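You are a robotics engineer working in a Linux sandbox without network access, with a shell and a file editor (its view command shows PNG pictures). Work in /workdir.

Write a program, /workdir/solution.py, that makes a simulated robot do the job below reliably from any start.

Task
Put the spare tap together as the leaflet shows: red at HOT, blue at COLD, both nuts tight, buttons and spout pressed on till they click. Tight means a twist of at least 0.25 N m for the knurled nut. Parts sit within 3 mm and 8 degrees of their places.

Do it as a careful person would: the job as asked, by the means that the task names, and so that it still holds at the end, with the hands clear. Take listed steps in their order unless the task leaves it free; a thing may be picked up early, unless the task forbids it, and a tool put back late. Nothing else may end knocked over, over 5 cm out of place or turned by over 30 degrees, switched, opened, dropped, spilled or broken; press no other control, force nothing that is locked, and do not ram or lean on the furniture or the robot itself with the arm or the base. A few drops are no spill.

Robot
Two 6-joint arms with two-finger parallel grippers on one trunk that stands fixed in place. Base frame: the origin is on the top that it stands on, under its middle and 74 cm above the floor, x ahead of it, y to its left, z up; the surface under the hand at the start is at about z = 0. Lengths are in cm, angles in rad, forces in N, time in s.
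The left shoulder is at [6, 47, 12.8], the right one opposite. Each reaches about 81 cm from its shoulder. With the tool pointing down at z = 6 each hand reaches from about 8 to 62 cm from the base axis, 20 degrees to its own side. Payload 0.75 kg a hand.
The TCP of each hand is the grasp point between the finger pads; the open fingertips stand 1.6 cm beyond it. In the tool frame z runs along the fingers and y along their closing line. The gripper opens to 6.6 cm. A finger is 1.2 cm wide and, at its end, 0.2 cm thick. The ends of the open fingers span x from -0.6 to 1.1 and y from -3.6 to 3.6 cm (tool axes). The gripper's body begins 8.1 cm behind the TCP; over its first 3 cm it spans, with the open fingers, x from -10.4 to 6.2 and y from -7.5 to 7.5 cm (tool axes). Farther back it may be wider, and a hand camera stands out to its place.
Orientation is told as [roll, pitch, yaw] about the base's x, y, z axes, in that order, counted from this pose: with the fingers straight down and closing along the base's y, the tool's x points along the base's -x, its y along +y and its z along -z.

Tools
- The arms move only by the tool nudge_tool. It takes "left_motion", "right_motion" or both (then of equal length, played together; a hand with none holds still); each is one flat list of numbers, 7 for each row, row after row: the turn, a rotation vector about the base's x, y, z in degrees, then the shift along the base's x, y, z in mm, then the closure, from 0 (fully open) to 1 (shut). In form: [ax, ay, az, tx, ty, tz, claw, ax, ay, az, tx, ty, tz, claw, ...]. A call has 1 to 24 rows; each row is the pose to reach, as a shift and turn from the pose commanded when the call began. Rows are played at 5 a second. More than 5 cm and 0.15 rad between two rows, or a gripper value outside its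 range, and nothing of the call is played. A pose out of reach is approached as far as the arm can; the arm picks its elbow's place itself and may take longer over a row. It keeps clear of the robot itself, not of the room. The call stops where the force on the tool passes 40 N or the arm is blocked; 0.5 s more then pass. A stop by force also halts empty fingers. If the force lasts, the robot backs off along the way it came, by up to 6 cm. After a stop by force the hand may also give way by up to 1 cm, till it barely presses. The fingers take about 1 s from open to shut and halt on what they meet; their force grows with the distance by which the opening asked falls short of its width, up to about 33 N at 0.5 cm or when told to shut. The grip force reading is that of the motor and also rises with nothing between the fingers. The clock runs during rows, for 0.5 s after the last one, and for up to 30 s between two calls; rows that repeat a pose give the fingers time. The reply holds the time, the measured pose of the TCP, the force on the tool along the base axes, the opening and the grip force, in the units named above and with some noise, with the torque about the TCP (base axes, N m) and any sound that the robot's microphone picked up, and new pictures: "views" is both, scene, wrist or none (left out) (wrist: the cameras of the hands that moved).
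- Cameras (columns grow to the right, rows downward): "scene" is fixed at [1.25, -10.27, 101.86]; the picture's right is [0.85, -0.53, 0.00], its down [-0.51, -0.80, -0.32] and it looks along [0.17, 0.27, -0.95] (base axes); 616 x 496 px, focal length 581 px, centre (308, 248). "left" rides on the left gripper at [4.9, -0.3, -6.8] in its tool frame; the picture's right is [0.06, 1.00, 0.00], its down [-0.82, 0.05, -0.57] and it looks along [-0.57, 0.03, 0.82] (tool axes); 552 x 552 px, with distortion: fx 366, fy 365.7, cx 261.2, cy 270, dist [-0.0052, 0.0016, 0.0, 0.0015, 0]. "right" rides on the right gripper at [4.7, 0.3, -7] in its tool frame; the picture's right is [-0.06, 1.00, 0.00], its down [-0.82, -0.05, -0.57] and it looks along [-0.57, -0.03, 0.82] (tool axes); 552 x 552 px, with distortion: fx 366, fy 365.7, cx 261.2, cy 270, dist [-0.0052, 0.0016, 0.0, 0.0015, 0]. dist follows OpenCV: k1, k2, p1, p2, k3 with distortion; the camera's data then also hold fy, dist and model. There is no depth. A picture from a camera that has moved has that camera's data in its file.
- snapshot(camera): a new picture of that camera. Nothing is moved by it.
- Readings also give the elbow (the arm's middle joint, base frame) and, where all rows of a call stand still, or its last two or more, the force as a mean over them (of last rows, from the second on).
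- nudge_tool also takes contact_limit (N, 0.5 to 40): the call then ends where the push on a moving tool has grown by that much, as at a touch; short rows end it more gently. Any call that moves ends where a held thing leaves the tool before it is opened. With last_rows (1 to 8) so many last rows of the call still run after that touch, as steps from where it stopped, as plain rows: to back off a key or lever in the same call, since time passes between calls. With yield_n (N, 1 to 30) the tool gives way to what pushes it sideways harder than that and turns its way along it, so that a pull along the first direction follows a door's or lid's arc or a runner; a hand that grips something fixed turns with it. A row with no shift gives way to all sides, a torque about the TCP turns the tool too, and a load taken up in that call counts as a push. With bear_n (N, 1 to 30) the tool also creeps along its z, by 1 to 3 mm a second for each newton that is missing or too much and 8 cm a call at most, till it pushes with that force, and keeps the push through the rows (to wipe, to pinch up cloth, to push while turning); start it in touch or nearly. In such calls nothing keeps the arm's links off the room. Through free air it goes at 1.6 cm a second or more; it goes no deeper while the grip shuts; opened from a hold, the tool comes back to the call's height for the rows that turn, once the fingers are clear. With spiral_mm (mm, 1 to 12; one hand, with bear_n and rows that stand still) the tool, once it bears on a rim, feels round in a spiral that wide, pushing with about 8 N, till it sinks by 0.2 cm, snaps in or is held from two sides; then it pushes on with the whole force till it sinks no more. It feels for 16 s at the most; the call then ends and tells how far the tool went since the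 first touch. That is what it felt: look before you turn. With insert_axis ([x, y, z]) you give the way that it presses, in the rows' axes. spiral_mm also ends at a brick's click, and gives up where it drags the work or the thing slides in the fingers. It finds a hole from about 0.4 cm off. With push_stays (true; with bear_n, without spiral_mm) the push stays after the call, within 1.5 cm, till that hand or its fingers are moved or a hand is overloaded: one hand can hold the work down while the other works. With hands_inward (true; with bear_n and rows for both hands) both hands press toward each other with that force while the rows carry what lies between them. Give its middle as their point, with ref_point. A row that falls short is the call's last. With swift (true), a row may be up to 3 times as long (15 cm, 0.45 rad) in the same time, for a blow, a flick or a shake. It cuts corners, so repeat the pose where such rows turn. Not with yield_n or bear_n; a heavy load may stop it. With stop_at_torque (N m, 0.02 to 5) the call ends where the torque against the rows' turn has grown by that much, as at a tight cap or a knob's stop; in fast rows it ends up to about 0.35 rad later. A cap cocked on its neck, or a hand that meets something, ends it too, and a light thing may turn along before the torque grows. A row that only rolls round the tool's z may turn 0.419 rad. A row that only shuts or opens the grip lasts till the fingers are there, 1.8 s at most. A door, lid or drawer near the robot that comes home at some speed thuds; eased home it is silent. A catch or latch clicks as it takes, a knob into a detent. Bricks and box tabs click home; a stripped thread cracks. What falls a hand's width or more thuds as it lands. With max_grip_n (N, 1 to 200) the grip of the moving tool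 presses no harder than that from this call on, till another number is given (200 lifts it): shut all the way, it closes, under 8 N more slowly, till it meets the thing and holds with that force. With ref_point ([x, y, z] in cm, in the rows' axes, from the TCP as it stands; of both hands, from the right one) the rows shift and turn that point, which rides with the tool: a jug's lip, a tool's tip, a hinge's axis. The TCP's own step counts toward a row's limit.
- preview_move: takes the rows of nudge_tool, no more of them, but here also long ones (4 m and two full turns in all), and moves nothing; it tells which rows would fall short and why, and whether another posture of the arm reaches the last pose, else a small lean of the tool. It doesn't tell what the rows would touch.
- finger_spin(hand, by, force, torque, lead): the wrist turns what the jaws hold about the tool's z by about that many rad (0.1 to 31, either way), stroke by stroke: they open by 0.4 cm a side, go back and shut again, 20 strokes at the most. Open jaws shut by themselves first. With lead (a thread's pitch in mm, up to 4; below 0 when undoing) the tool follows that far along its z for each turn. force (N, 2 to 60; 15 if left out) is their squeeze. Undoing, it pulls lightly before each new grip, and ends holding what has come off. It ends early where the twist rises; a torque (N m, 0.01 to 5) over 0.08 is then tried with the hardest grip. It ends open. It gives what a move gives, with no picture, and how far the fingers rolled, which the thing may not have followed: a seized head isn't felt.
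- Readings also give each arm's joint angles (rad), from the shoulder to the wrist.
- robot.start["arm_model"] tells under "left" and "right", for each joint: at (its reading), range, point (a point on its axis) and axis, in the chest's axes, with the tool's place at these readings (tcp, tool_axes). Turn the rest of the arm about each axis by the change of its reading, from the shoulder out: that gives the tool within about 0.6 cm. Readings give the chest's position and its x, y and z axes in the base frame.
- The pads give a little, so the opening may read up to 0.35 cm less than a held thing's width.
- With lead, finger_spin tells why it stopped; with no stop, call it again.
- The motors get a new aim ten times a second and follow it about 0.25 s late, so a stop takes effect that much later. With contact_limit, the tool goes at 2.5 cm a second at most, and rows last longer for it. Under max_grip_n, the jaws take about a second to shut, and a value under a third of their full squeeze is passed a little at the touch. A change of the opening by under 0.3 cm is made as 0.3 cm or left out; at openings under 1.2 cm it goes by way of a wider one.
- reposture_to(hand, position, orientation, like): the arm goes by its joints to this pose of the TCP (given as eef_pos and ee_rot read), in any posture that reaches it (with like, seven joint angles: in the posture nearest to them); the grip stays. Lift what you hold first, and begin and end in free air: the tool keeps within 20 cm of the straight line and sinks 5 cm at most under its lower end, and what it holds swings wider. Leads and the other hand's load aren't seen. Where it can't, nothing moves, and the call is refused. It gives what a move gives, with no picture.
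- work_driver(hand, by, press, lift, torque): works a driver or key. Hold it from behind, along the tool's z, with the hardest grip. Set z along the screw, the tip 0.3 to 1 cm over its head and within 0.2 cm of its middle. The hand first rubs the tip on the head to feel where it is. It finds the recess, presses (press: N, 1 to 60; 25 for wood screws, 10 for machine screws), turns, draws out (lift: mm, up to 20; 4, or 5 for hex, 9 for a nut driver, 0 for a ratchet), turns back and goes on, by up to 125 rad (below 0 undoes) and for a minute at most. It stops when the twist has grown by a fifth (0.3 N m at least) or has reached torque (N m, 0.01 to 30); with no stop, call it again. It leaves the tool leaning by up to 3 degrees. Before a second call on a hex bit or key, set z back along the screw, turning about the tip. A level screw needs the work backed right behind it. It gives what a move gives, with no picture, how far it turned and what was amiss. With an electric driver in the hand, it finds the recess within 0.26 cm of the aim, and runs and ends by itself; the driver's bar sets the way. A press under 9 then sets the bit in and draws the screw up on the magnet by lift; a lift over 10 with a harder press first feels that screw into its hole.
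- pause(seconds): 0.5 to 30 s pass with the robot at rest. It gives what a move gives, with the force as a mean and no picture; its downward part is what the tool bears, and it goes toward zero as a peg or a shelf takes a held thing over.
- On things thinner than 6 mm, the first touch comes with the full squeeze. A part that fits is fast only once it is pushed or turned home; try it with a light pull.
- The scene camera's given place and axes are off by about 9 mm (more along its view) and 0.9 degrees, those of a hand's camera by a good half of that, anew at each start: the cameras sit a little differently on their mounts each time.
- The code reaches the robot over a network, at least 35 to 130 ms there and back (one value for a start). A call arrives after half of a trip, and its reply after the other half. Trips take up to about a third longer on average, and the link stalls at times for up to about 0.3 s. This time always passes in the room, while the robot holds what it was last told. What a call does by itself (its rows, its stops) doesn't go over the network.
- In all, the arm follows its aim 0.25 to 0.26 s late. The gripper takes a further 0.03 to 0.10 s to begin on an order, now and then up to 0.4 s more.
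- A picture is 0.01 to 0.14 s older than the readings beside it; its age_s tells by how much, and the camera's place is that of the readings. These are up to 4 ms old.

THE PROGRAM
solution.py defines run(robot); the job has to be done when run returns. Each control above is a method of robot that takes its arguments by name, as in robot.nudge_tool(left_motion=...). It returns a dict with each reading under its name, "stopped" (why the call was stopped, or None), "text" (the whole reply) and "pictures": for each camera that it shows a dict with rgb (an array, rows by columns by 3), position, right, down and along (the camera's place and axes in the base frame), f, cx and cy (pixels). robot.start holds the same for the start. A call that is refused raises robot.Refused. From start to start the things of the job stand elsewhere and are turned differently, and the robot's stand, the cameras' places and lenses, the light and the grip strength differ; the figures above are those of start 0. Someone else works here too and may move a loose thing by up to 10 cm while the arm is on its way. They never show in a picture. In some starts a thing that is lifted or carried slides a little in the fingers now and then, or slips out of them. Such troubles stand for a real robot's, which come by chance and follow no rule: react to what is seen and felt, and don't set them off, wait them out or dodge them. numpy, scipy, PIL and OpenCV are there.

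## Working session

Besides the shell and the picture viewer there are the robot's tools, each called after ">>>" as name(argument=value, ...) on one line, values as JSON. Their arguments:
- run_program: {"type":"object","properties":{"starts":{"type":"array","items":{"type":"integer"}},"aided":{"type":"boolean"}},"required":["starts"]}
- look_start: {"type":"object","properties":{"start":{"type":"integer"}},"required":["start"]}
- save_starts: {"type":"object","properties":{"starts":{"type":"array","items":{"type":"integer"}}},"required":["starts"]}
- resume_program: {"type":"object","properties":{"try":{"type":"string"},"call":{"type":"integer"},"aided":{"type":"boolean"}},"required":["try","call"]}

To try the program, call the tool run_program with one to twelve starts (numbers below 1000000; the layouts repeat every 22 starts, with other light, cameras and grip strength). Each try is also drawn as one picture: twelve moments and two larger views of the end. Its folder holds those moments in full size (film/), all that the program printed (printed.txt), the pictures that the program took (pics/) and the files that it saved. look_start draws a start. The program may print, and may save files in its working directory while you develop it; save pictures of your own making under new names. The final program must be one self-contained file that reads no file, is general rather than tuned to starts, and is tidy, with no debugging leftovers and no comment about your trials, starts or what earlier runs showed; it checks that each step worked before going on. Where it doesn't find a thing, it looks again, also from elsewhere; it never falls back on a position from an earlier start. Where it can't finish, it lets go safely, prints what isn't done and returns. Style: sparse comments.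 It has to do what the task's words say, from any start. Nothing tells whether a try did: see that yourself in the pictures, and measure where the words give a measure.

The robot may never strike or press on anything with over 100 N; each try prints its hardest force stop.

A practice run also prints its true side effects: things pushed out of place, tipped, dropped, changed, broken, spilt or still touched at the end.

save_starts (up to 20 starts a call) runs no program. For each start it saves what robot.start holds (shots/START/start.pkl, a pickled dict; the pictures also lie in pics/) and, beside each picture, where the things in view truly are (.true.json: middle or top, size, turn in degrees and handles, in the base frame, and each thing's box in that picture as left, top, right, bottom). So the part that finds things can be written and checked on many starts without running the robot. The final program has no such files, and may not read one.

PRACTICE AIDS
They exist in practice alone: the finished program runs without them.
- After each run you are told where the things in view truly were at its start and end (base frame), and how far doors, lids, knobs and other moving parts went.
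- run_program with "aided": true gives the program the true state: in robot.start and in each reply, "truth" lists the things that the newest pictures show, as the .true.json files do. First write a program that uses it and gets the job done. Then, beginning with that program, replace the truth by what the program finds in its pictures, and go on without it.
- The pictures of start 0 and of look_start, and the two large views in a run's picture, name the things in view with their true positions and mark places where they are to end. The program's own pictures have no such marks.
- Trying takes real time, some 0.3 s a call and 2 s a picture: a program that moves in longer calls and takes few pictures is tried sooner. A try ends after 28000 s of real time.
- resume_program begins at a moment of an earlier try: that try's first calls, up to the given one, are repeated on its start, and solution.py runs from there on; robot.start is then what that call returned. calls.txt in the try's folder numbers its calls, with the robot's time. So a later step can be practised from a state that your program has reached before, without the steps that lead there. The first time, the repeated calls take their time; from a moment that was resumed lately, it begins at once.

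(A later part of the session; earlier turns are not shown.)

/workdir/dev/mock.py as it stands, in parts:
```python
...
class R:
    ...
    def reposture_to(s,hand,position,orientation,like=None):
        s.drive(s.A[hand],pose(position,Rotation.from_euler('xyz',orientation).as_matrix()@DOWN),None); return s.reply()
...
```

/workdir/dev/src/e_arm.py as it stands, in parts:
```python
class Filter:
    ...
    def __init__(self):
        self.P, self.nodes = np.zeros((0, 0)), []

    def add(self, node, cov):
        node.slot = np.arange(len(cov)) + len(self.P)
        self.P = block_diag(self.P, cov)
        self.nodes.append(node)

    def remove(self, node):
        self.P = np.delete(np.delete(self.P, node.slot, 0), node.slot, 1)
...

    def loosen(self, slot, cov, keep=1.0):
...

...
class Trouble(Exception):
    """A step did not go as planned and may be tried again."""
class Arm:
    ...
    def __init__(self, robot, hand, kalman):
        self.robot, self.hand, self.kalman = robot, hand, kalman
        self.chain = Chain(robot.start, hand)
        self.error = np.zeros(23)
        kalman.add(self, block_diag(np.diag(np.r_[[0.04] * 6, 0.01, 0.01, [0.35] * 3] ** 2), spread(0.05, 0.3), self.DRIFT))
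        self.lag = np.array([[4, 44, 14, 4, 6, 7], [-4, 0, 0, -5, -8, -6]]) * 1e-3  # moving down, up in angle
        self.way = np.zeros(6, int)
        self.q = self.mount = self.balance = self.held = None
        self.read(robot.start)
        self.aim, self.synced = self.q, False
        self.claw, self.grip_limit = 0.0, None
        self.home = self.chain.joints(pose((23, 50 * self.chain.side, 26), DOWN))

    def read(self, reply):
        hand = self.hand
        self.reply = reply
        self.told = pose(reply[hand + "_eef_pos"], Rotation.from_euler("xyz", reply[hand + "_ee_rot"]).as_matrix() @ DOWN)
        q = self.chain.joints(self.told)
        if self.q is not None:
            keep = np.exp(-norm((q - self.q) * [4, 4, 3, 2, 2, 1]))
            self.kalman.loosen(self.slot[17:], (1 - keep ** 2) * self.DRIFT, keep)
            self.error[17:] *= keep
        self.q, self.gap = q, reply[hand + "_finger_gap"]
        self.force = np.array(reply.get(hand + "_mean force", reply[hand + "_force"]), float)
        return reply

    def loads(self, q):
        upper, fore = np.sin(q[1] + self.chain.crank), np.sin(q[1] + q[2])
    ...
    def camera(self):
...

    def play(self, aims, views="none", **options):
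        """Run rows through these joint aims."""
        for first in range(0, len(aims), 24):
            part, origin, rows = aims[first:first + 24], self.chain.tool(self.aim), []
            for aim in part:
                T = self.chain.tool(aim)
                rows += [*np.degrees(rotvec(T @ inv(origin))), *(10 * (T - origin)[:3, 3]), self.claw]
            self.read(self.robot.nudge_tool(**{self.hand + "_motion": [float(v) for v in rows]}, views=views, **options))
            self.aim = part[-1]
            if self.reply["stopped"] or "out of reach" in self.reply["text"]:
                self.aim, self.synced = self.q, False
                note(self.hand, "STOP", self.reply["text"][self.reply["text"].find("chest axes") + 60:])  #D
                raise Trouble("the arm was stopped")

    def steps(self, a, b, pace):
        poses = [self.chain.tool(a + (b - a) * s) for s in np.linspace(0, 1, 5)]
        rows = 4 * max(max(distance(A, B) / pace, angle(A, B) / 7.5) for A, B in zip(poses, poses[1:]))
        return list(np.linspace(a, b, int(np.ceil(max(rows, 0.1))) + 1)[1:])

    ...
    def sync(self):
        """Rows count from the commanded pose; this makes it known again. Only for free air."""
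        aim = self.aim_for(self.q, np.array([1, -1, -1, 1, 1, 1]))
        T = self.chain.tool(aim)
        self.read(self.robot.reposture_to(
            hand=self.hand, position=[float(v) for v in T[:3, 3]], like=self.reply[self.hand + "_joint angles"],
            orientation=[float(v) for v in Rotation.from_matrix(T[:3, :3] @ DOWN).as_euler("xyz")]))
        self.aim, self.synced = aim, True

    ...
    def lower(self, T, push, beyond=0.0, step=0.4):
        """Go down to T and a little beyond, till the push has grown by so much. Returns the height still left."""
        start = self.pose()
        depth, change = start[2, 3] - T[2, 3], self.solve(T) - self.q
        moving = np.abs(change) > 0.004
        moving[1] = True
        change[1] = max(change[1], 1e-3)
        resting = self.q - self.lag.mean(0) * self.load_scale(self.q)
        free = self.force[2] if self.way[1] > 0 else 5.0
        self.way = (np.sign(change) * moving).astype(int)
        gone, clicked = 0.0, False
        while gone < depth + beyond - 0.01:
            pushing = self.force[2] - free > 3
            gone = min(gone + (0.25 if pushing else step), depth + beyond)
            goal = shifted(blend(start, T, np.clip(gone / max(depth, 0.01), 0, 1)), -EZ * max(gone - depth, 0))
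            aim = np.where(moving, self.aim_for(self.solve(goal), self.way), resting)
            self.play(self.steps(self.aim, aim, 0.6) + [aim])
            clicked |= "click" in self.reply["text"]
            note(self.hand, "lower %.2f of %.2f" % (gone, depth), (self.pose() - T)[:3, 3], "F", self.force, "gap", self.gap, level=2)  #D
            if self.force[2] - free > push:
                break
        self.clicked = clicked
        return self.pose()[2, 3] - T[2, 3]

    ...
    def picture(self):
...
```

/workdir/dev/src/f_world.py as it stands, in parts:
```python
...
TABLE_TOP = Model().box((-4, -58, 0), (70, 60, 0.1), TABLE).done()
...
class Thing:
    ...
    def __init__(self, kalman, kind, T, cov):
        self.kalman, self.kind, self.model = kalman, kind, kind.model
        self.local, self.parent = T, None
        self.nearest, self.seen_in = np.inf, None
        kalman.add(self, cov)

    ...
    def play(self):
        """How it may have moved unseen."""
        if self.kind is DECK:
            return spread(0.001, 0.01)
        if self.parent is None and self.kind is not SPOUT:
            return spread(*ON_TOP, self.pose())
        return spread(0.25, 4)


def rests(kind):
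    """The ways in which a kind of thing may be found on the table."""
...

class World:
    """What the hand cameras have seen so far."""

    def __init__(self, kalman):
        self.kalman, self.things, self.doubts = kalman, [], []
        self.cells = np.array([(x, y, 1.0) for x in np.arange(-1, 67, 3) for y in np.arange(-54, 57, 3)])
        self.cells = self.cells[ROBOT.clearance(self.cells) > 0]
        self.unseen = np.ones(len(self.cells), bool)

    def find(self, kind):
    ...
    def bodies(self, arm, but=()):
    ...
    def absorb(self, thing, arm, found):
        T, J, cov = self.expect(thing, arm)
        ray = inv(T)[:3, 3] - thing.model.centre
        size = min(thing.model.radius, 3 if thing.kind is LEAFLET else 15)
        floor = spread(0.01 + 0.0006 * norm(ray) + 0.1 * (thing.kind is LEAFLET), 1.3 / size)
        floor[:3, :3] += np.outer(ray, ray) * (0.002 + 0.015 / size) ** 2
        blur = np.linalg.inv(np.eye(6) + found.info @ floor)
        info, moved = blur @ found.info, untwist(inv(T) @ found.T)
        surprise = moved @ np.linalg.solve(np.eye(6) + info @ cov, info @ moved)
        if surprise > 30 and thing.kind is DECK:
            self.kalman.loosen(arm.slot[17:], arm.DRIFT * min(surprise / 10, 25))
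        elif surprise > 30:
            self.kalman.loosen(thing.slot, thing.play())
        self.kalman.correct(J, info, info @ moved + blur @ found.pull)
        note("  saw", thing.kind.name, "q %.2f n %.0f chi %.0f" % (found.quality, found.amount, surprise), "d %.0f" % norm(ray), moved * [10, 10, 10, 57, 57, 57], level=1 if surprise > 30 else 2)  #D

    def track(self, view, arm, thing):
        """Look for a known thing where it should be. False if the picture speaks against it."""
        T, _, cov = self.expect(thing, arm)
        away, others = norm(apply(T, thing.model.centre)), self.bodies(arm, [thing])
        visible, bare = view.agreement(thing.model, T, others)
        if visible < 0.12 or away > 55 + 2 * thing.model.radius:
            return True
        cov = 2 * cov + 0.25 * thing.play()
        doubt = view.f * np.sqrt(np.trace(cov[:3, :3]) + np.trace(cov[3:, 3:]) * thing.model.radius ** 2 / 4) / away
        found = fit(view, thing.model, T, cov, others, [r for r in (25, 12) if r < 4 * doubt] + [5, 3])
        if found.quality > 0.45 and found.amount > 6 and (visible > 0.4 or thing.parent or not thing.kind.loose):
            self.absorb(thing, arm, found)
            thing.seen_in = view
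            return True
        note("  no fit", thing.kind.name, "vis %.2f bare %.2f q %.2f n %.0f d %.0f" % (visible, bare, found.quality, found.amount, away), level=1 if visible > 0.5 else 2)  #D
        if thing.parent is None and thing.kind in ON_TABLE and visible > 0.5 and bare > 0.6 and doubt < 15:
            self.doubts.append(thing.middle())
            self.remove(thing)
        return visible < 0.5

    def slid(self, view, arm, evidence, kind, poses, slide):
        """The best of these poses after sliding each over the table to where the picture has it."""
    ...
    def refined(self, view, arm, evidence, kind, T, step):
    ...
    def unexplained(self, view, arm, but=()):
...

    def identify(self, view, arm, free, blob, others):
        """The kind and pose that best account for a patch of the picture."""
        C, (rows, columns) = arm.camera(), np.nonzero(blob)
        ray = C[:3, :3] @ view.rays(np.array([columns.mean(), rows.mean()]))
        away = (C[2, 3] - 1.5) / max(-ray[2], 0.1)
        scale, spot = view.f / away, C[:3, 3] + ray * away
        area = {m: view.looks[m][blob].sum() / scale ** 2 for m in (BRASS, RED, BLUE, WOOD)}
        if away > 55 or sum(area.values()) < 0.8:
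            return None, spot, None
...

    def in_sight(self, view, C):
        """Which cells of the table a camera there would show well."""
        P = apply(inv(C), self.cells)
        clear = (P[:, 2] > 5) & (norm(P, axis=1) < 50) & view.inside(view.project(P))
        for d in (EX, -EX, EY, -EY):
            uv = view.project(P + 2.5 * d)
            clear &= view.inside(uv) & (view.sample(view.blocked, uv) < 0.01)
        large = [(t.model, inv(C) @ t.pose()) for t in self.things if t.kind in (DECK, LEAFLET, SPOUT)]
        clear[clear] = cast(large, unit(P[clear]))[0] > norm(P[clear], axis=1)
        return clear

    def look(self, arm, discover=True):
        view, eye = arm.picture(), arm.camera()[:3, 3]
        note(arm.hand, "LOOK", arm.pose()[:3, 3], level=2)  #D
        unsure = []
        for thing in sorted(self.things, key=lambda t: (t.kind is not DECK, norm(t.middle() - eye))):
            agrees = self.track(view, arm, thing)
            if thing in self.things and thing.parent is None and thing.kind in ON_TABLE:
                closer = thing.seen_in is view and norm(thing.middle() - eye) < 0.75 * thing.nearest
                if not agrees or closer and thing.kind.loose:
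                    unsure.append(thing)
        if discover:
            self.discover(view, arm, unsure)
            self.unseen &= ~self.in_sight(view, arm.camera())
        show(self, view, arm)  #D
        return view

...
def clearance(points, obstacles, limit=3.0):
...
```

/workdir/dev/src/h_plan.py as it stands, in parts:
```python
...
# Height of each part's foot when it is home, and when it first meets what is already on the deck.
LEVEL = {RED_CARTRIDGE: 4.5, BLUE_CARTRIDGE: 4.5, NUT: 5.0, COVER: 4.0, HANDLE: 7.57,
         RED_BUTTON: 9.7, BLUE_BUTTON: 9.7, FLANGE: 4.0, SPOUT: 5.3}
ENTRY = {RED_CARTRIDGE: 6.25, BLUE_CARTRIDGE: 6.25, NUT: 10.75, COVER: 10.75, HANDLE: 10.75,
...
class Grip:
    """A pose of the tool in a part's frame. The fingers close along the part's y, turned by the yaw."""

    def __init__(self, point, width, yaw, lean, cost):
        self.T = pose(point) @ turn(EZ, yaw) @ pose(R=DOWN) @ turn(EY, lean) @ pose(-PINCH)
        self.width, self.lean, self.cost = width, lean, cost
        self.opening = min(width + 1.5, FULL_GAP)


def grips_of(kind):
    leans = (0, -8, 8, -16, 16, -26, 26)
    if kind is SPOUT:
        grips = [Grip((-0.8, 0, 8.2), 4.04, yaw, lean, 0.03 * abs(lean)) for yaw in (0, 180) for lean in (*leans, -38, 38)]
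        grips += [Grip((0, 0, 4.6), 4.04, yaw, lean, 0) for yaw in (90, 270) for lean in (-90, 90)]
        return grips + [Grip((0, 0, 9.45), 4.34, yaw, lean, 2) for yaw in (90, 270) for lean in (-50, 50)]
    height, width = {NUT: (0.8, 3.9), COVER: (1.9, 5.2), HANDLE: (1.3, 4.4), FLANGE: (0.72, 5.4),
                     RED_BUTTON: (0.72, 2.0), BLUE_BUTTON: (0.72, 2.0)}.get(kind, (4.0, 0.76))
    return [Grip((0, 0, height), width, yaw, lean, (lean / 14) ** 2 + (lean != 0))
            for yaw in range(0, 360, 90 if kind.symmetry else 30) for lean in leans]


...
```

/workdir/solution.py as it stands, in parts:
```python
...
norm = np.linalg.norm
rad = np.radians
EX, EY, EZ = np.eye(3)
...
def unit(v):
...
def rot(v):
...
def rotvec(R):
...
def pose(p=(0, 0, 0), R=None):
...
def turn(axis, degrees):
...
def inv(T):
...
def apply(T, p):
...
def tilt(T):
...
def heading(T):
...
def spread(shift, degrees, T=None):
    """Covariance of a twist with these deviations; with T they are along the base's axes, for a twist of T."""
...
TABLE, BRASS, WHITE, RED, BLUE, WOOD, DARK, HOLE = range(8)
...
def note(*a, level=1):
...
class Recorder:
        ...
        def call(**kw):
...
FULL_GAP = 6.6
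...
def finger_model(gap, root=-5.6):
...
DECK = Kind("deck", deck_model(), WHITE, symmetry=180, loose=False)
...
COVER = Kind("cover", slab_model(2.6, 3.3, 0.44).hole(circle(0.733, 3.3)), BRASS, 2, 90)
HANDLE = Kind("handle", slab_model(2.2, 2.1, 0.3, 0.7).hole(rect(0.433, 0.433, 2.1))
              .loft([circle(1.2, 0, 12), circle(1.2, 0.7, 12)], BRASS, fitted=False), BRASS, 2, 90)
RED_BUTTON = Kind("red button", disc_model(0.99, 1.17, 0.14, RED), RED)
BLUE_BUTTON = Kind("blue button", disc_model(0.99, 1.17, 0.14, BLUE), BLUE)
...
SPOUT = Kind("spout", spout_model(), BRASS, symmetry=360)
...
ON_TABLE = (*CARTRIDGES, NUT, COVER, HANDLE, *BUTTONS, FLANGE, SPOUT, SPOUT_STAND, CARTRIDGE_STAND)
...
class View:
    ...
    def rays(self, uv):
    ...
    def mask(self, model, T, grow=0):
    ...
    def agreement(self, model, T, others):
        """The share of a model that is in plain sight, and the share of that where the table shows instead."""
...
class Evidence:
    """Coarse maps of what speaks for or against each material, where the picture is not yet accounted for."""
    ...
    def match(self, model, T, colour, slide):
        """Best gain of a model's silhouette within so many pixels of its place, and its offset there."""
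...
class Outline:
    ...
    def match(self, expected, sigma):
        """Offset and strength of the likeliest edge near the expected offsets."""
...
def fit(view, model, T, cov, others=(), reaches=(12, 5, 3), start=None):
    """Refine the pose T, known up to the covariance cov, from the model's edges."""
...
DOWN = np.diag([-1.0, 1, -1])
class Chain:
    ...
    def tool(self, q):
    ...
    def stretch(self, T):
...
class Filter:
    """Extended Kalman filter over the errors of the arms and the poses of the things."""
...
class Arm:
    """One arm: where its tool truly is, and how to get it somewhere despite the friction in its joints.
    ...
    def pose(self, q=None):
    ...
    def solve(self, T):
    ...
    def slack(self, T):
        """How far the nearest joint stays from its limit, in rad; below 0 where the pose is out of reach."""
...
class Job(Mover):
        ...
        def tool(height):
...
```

View /workdir/pics/m1.png

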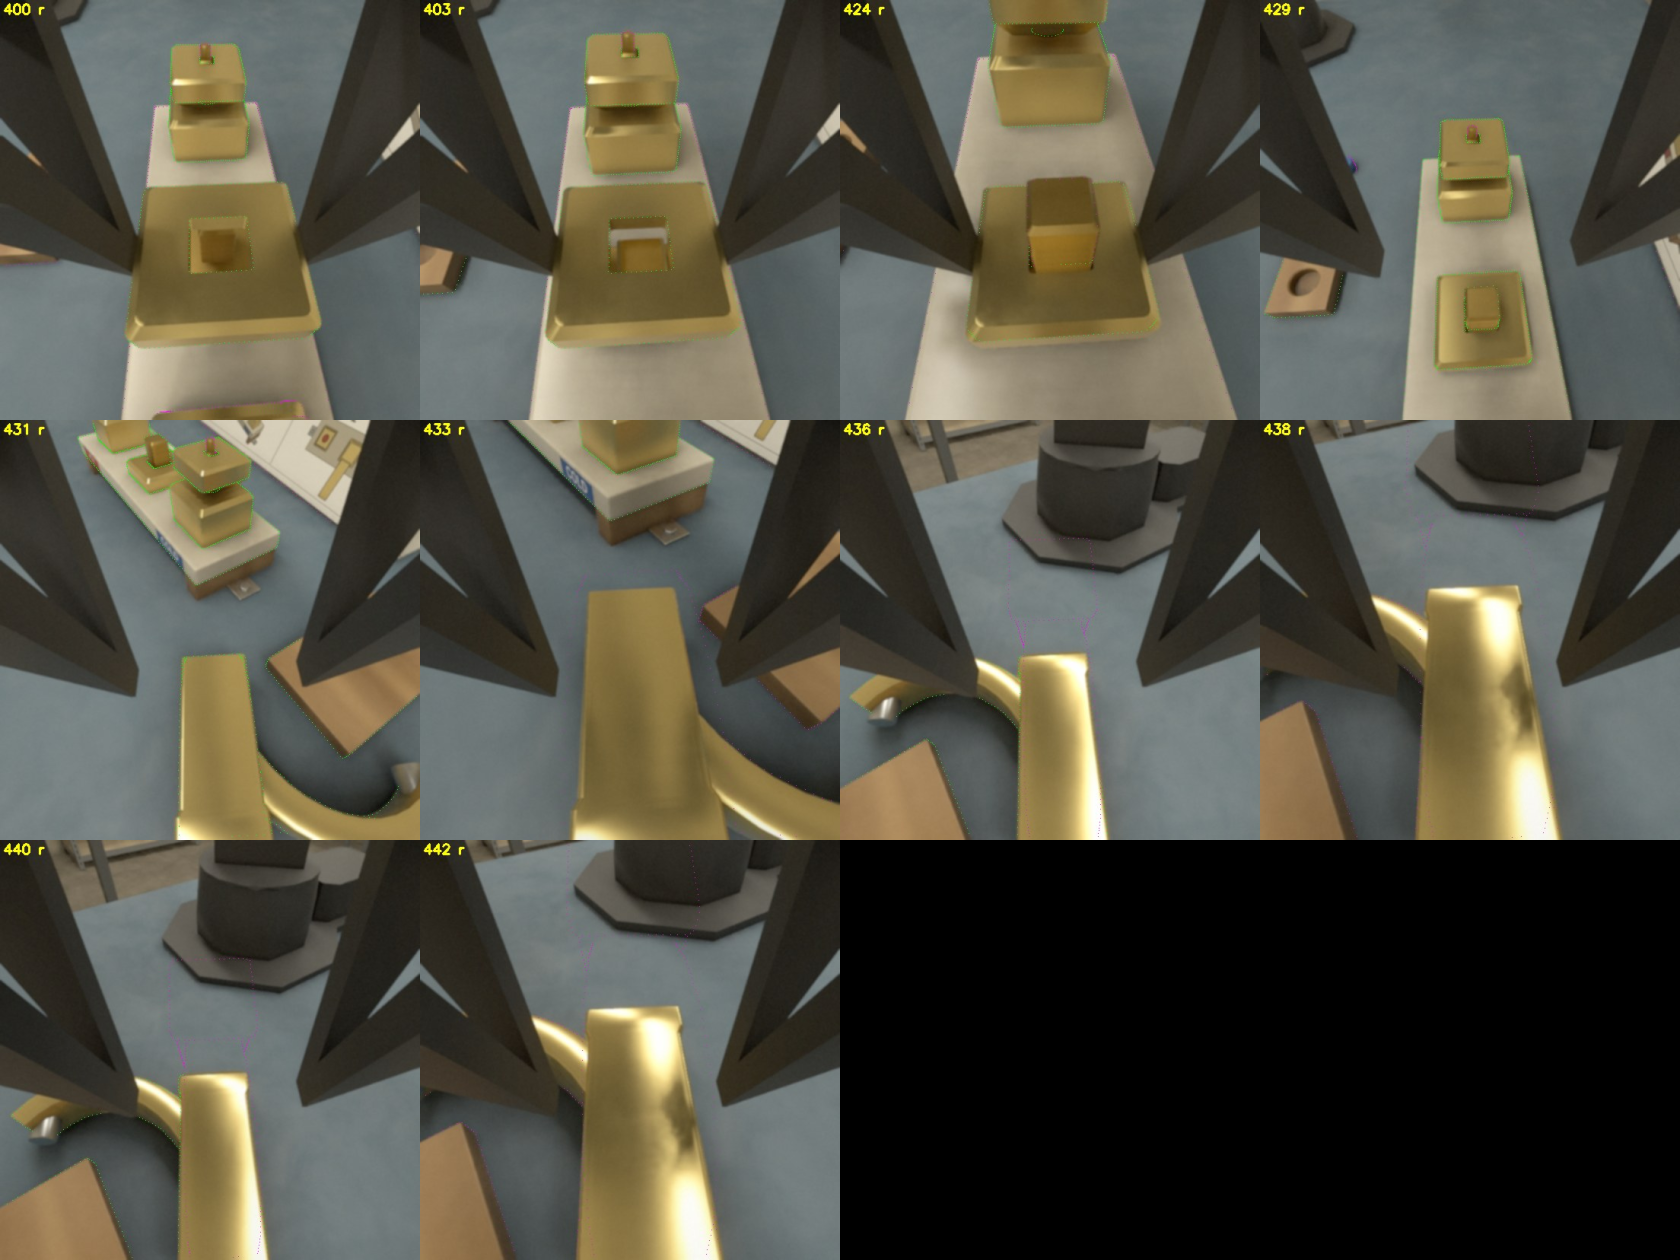

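```bash
cd /workdir && mkdir -p /tmp/w && cd /tmp/w && python - <<'E'
import runpy,pickle,numpy as np
S=runpy.run_path('/workdir/solution.py'); globals().update({k:v for k,v in S.items() if not k.startswith('__')})
class R: pass
for n in (9,12,20,31,34):
    r=R(); r.start=pickle.load(open(f'/workdir/shots/{n}/start.pkl','rb'))
    a=Arm(r,'right',Filter()); c=a.chain
    print(n,c.shoulder,c.upper,c.fore,c.hand,c.crank)
for lean in (0,2,4,6,8,12):
    d=unit(np.array([34,47,0.])); R_=rot(np.cross(d,EZ)*rad(lean))@DOWN
    T=pose((40,0,6.3),R_)@pose((0,0,-1.25)); print(lean,c.stretch(T),a.solve(T),a.slack(T))
E
```

```text
9 [  6.03 -46.99  12.81] 30.592915956257585 29.99863066653037 19.970741098034793 0.19595966034995757
12 [  6.   -47.    12.79] 30.589480217878826 29.999348326255355 19.97159482865602 0.19589118604475264
20 [  6.02 -47.    12.8 ] 30.5858746636935 30.000302355857677 19.981463910568714 0.19594487634336916
31 [  6.02 -47.    12.8 ] 30.590398820544983 30.006554284022684 19.97098645535568 0.1957854337460455
34 [  6.01 -46.99  12.81] 30.58254404067785 30.007427413892046 19.98048297714547 0.19583298777754232
0 59.83370972186523 [0.94 0.97 0.51 0.   1.66 0.94] 0.11633931861147423
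2 59.11261183212297 [ 0.94  0.9   0.64 -0.    1.56  0.94] 0.24258229994508768
4 58.38638721758418 [ 0.94  0.85  0.74 -0.    1.48  0.94] 0.32862700852431387
6 57.65574373357098 [ 0.94  0.81  0.82 -0.    1.41  0.94] 0.37228970501379116
8 56.921418596572764 [ 0.94  0.77  0.9  -0.    1.34  0.94] 0.410914823436125
12 55.44482698867341 [ 0.94  0.7   1.03 -0.    1.2   0.94] 0.47773851182243504
```

View /workdir/start0/pics/000_right.png

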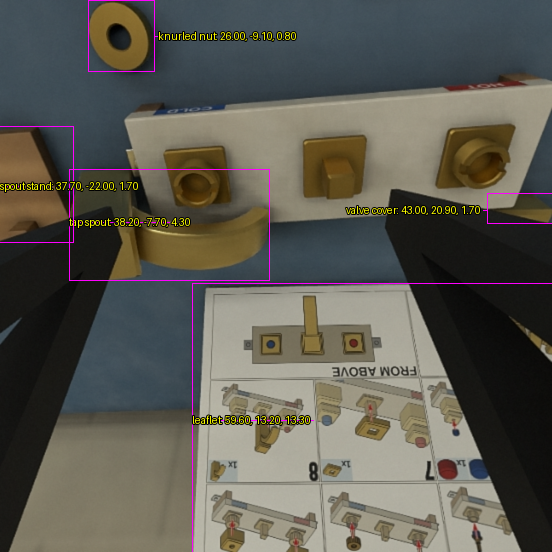

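```bash
cd /workdir && python - <<'E'
import re
def sub(f,a,b,n=1):
    s=open(f).read(); assert a in s,(f,a); open(f,'w').write(s.replace(a,b,n))
f='dev/src/f_world.py'
sub(f,"self.nearest, self.seen_in = np.inf, None","self.nearest, self.seen_in, self.credit, self.visible = np.inf, None, 0.0, 0.0")
sub(f,"""        if surprise > 30 and thing.kind is DECK:
            self.kalman.loosen(arm.slot[17:], arm.DRIFT * min(surprise / 10, 25))
""","""        if surprise > 30 and thing.kind is DECK:
            self.kalman.loosen(arm.slot[17:], arm.DRIFT * min(surprise / 10, 25))
        elif surprise > 30 and thing.fixed:
            return
""")
sub(f,"self.local, self.parent = T, None","self.local, self.parent, self.fixed = T, None, False")
sub(f,"""        if self.kind is DECK:
            return spread(0.001, 0.01)
""","""        if self.kind is DECK or self.fixed:
            return spread(0.001, 0.01)
""")
sub(f,"""        visible, bare = view.agreement(thing.model, T, others)
        if visible < 0.12""","""        visible, bare = view.agreement(thing.model, T, others)
        thing.visible, thing.bare = visible, bare
        if visible < 0.12""")
sub(f,"""            thing.seen_in = view
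            return True
""","""            thing.seen_in, thing.credit = view, max(thing.credit, credit(found, visible, away))
            return True
""")
sub(f,"""class World:
""","""def credit(found, visible, away):
    \"\"\"How far a fit can be trusted to tell what a thing is.\"\"\"
    return found.quality * min(visible / 0.9, 1) * min(25 / away, 1) ** 0.5


class World:
""")
s=open(f).read()
a=s.index("    def identify("); b=s.index("    def in_sight(")
s=s[:a]+'''    def identify(self, view, arm, free, blob, unsure):
        """The kind and pose that best account for a patch of the picture, and how far that can be trusted."""
        C, (rows, columns), others = arm.camera(), np.nonzero(blob), self.bodies(arm, unsure)
        ray = C[:3, :3] @ view.rays(np.array([columns.mean(), rows.mean()]))
        away = (C[2, 3] - 1.5) / max(-ray[2], 0.1)
        scale, spot = view.f / away, C[:3, 3] + ray * away
        area = {m: view.looks[m][blob].sum() / scale ** 2 for m in (BRASS, RED, BLUE, WOOD)}
        if away > 55 or sum(area.values()) < 0.8:
            return None
        evidence = Evidence(view, free & (cv2.dilate(blob.astype(np.uint8), np.ones((9, 9)), iterations=3) > 0),
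                            max(int(scale / 5 + 0.5), 1))
        slide, options = 0.5 * max(np.ptp(rows), np.ptp(columns)) + scale, []
        for kind in ON_TABLE:
            least = {BRASS: 22 if kind is SPOUT else 4, WOOD: 15}.get(kind.colour, 0.25)
            if area[kind.colour] > least:
                step = 15 if kind.symmetry != 180 or kind.colour == WOOD else 30
                for rest in rests(kind):
                    level = apply(rest, kind.model.centre)[2]
                    at = (spot + ray * (level - 1.5) / ray[2]) * [1, 1, 0]
                    poses = [pose(at) @ turn(EZ, yaw) @ rest for yaw in range(0, kind.symmetry or 1, step)]
                    options.append((*self.slid(view, arm, evidence, kind, poses, slide), kind, step))
        options.sort(key=lambda o: -o[0])
        guesses = [(kind, self.refined(view, arm, evidence, kind, T, step)[1], 1.0)
                   for gain, T, kind, step in options[:4] if gain > 0.55 * options[0][0]]
        guesses += [(t.kind, t.pose(), 1.1) for t in unsure if blob[view.mask(t.model, inv(C) @ t.pose()) > 0].any()]
        most, best = 0, None
        for kind, T, favour in guesses:
            cov = spread([0.5, 0.5, 0.6], 8) if kind is SPOUT else spread([0.5, 0.5, 0.15], [0.7, 0.7, 10], T)
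            found = fit(view, kind.model, inv(C) @ T, cov, others, (12, 8, 5, 3) if scale > 14 else (8, 5, 3))
            merit = evidence.match(kind.model, found.T, kind.colour, 0)[0] * (0.3 + found.quality) * favour
            visible, bare = view.agreement(kind.model, found.T, others)
            note("    try", kind.name, "merit %.1f q %.2f vis %.2f bare %.2f tilt %.0f" % (merit / scale ** 2, found.quality, visible, bare, tilt(T)), level=2)  #D
            if found.quality > 0.45 and visible > 0.6 and bare < 0.25 and merit > most:
                most, best = merit, (kind, T, found, credit(found, visible, away))
        if best is None and sum(area.values()) > 1.5 and TABLE_TOP.clearance(spot[None] * [1, 1, 0])[0] < 0.5:
            self.doubts.append(spot)
        return best

    def admit(self, view, arm, kind, T, found, trust):
        """Enter what a picture shows, in place of what was thought to be there unless that was seen better."""
        O = arm.camera() @ found.T
        middle, body = apply(O, kind.model.centre), apply(O, kind.model.probes)
        rivals = [t for t in self.things if t.parent is None and t.kind in ON_TABLE
                  and (t.model.clearance(apply(inv(t.pose()), body), 0.1) < 0).mean() > (0.02 if t.kind is kind else 0.2)]
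        same = [t for t in rivals if t.kind is kind and t.seen_in is view and norm(t.middle() - middle) < 0.5
                and norm(t.pose()[:3, 2] - O[:3, 2]) < 0.3]
        if not same and any(t.credit > trust and (t.kind is not kind or t.seen_in is view) for t in rivals):
            return None
        for rival in rivals:
            if rival not in same[:1]:
                self.remove(rival)
        if not same:
            same = [self.add(kind, T, spread(1.0, 10) if kind is SPOUT else spread([1, 1, 0.02], [0.3, 0.3, 15], T))]
            self.absorb(same[0], arm, found)
            note("new", kind.name, same[0].middle(), "yaw %.0f tilt %.0f q %.2f trust %.2f" % (heading(same[0].pose()), tilt(same[0].pose()), found.quality, trust))  #D
        thing = same[0]
        thing.seen_in, thing.nearest, thing.credit = view, norm(apply(found.T, kind.model.centre)), max(thing.credit, trust)
        return thing

    def discover(self, view, arm, unsure):
        """Account for whatever else lies on the table in this picture."""
        free = self.unexplained(view, arm, unsure)
        stuff = sum(view.looks[m] for m in (BRASS, RED, BLUE, WOOD)) > 0.5
        todo = cv2.morphologyEx((stuff & free).astype(np.uint8), cv2.MORPH_OPEN, np.ones((3, 3)))
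        for _ in range(14):
            joined = cv2.morphologyEx(todo, cv2.MORPH_CLOSE, np.ones((5, 5)))
            count, labels, stats, _ = cv2.connectedComponentsWithStats(joined)
            if count < 2 or stats[1:, 4].max() < 45:
                break
            blob = labels == 1 + stats[1:, 4].argmax()
            best = self.identify(view, arm, free, blob, unsure)
            thing = best and self.admit(view, arm, *best)
            if thing is None:
                todo[blob] = 0
                continue
            unsure = [t for t in unsure if t is not thing and t in self.things]
            covered = view.mask(thing.model, best[2].T, 3) > 0
            todo[covered if todo[covered & blob].sum() > 20 else covered | blob] = 0
            free &= ~covered

'''+s[b:]
s=s.replace("closer = thing.seen_in is view and norm(","closer = thing.visible > 0.85 and norm(")
s=s.replace("self.nearest, self.seen_in, self.credit, self.visible = np.inf, None, 0.0, 0.0","self.nearest, self.seen_in = np.inf, None\n        self.credit = self.visible = self.bare = 0.0")
open(f,'w').write(s)

f='dev/src/e_arm.py'
s=open(f).read()
a=s.index("    def play("); b=s.index("    def steps(")
s=s[:a]+'''    def call(self, control, **arguments):
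        try:
            reply = self.read(getattr(self.robot, control)(**arguments))
        except self.robot.Refused:
            raise Trouble("a move was refused")
        self.clicks += "click" in reply["text"]
        if reply["stopped"] or "out of reach" in reply["text"]:
            self.aim, self.synced = self.q, False
            raise Trouble("the arm was stopped")

    def play(self, aims, views="none", **options):
        """Run rows through these joint aims."""
        for first in range(0, len(aims), 24):
            part, origin, rows = aims[first:first + 24], self.chain.tool(self.aim), []
            for aim in part:
                T = self.chain.tool(aim)
                rows += [*np.degrees(rotvec(T @ inv(origin))), *(10 * (T - origin)[:3, 3]), self.claw]
            self.call("nudge_tool", **{self.hand + "_motion": [float(v) for v in rows]}, views=views, **options)
            self.aim = part[-1]

'''+s[b:]
a=s.index("        self.read(self.robot.reposture_to("); b=s.index("        self.aim, self.synced = aim, True")
s=s[:a]+'''        self.call("reposture_to", hand=self.hand, position=[float(v) for v in T[:3, 3]],
                  orientation=[float(v) for v in Rotation.from_matrix(T[:3, :3] @ DOWN).as_euler("xyz")],
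                  like=self.reply[self.hand + "_joint angles"])
'''+s[b:]
s=s.replace("self.claw, self.grip_limit = 0.0, None","self.claw, self.clicks = 0.0, 0")
s=s.replace("        return reply\n\n    def loads","        self.twist = reply[hand + \"_moment\"][2]\n        return reply\n\n    def loads")
s=s.replace("gone, clicked = 0.0, False","gone, clicks = 0.0, self.clicks")
s=s.replace("""            clicked |= "click" in self.reply["text"]\n""","")
s=s.replace("""            if self.force[2] - free > push:
                break
        self.clicked = clicked
""","""            if self.force[2] - free > push or self.clicks > clicks:
                break
""")
s=s.replace("till the push has grown by so much. Returns","till the push has grown by so much or it clicks. Returns")
open(f,'w').write(s)

f='dev/src/h_plan.py'
sub(f,"NUT: 5.0, COVER: 4.0, HANDLE: 7.57,\n         RED_BUTTON: 9.7, BLUE_BUTTON: 9.7,","NUT: 5.5, COVER: 4.0, HANDLE: 7.73,\n         RED_BUTTON: 9.85, BLUE_BUTTON: 9.85,")
sub(f,"self.opening = min(width + 1.5, FULL_GAP)","self.opening = min(width + spare, FULL_GAP)")
sub(f,"def __init__(self, point, width, yaw, lean, cost):","def __init__(self, point, width, yaw, lean, cost, spare=1.5):")
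sub(f,"Grip((0, 0, 9.45), 4.34, yaw, lean, 2) for yaw in (90, 270) for lean in (-50, 50)]","Grip((0, 0, 9.4), 4.34, yaw, lean, 1 + (lean < 0), 0.9) for yaw in (90, 270) for lean in (-45, -52, 52, 58)]")
sub(f,"RED_BUTTON: (0.72, 2.0), BLUE_BUTTON: (0.72, 2.0)","RED_BUTTON: (0.78, 2.0), BLUE_BUTTON: (0.78, 2.0)")
E
cd /tmp/w && python - <<'E'
import runpy,numpy as np
S=runpy.run_path('/workdir/solution.py'); globals().update({k:v for k,v in S.items() if not k.startswith('__')})
for lean in (52,-52):
  for yaw in (90,270):
    g=Grip((0,0,9.4),4.34,yaw,lean,0)
    print(lean,yaw,'toolz',g.T[:3,2],'cam',apply(g.T,(4.8,0,-6.9)))
for z in (9.2,9.4,9.6):
  for lean in (40,52,60,-40,-52,-60):
    print(z,lean,[[round(SPOUT.model.clearance(apply(Grip((0,y,z),4.34,90,lean,0).T,finger_model(gp).points[finger_model(gp).points[:,2]>-4]*[1,1,1])).min(),2) for gp in (4.7,5.2)] for y in (0,-0.5*np.sign(lean),0.5*np.sign(lean))])
E
```

```text
52 90 toolz [-0.   -0.79 -0.62] cam [ 0.    3.68 17.92]
52 270 toolz [-0.    0.79 -0.62] cam [ 0.   -3.68 17.92]
-52 90 toolz [ 0.    0.79 -0.62] cam [-0.   -9.16 10.91]
-52 270 toolz [ 0.   -0.79 -0.62] cam [-0.    9.16 10.91]
9.2 40 [[np.float64(-0.06), np.float64(-0.21)], [np.float64(-0.06), np.float64(-0.21)], [np.float64(-0.06), np.float64(-0.21)]]
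9.2 52 [[np.float64(-0.09), np.float64(-0.24)], [np.float64(-0.09), np.float64(-0.24)], [np.float64(-0.09), np.float64(-0.24)]]
9.2 60 [[np.float64(-0.23), np.float64(-0.37)], [np.float64(-0.28), np.float64(-0.38)], [np.float64(-0.17), np.float64(-0.31)]]
9.2 -40 [[np.float64(-0.08), np.float64(-0.23)], [np.float64(-0.08), np.float64(-0.23)], [np.float64(-0.08), np.float64(-0.23)]]
9.2 -52 [[np.float64(-0.11), np.float64(-0.26)], [np.float64(-0.11), np.float64(-0.26)], [np.float64(-0.11), np.float64(-0.26)]]
9.2 -60 [[np.float64(-0.12), np.float64(-0.27)], [np.float64(-0.12), np.float64(-0.27)], [np.float64(-0.12), np.float64(-0.27)]]
9.4 40 [[np.float64(0.1), np.float64(-0.05)], [np.float64(0.1), np.float64(-0.05)], [np.float64(0.1), np.float64(-0.05)]]
9.4 52 [[np.float64(0.07), np.float64(-0.08)], [np.float64(0.07), np.float64(-0.08)], [np.float64(0.07), np.float64(-0.08)]]
9.4 60 [[np.float64(-0.09), np.float64(-0.22)], [np.float64(-0.13), np.float64(-0.25)], [np.float64(-0.03), np.float64(-0.16)]]
9.4 -40 [[np.float64(0.08), np.float64(-0.07)], [np.float64(0.08), np.float64(-0.07)], [np.float64(0.08), np.float64(-0.07)]]
9.4 -52 [[np.float64(0.05), np.float64(-0.1)], [np.float64(0.05), np.float64(-0.1)], [np.float64(0.05), np.float64(-0.1)]]
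9.4 -60 [[np.float64(0.04), np.float64(-0.11)], [np.float64(0.04), np.float64(-0.11)], [np.float64(0.04), np.float64(-0.11)]]
9.6 40 [[np.float64(0.18), np.float64(0.11)], [np.float64(0.18), np.float64(0.11)], [np.float64(0.18), np.float64(0.11)]]
9.6 52 [[np.float64(0.18), np.float64(0.08)], [np.float64(0.18), np.float64(0.08)], [np.float64(0.18), np.float64(0.08)]]
9.6 60 [[np.float64(0.06), np.float64(-0.08)], [np.float64(0.01), np.float64(-0.12)], [np.float64(0.12), np.float64(-0.02)]]
9.6 -40 [[np.float64(0.18), np.float64(0.09)], [np.float64(0.18), np.float64(0.09)], [np.float64(0.18), np.float64(0.09)]]
9.6 -52 [[np.float64(0.18), np.float64(0.06)], [np.float64(0.18), np.float64(0.06)], [np.float64(0.18), np.float64(0.06)]]
9.6 -60 [[np.float64(0.18), np.float64(0.05)], [np.float64(0.18), np.float64(0.05)], [np.float64(0.18), np.float64(0.05)]]
```

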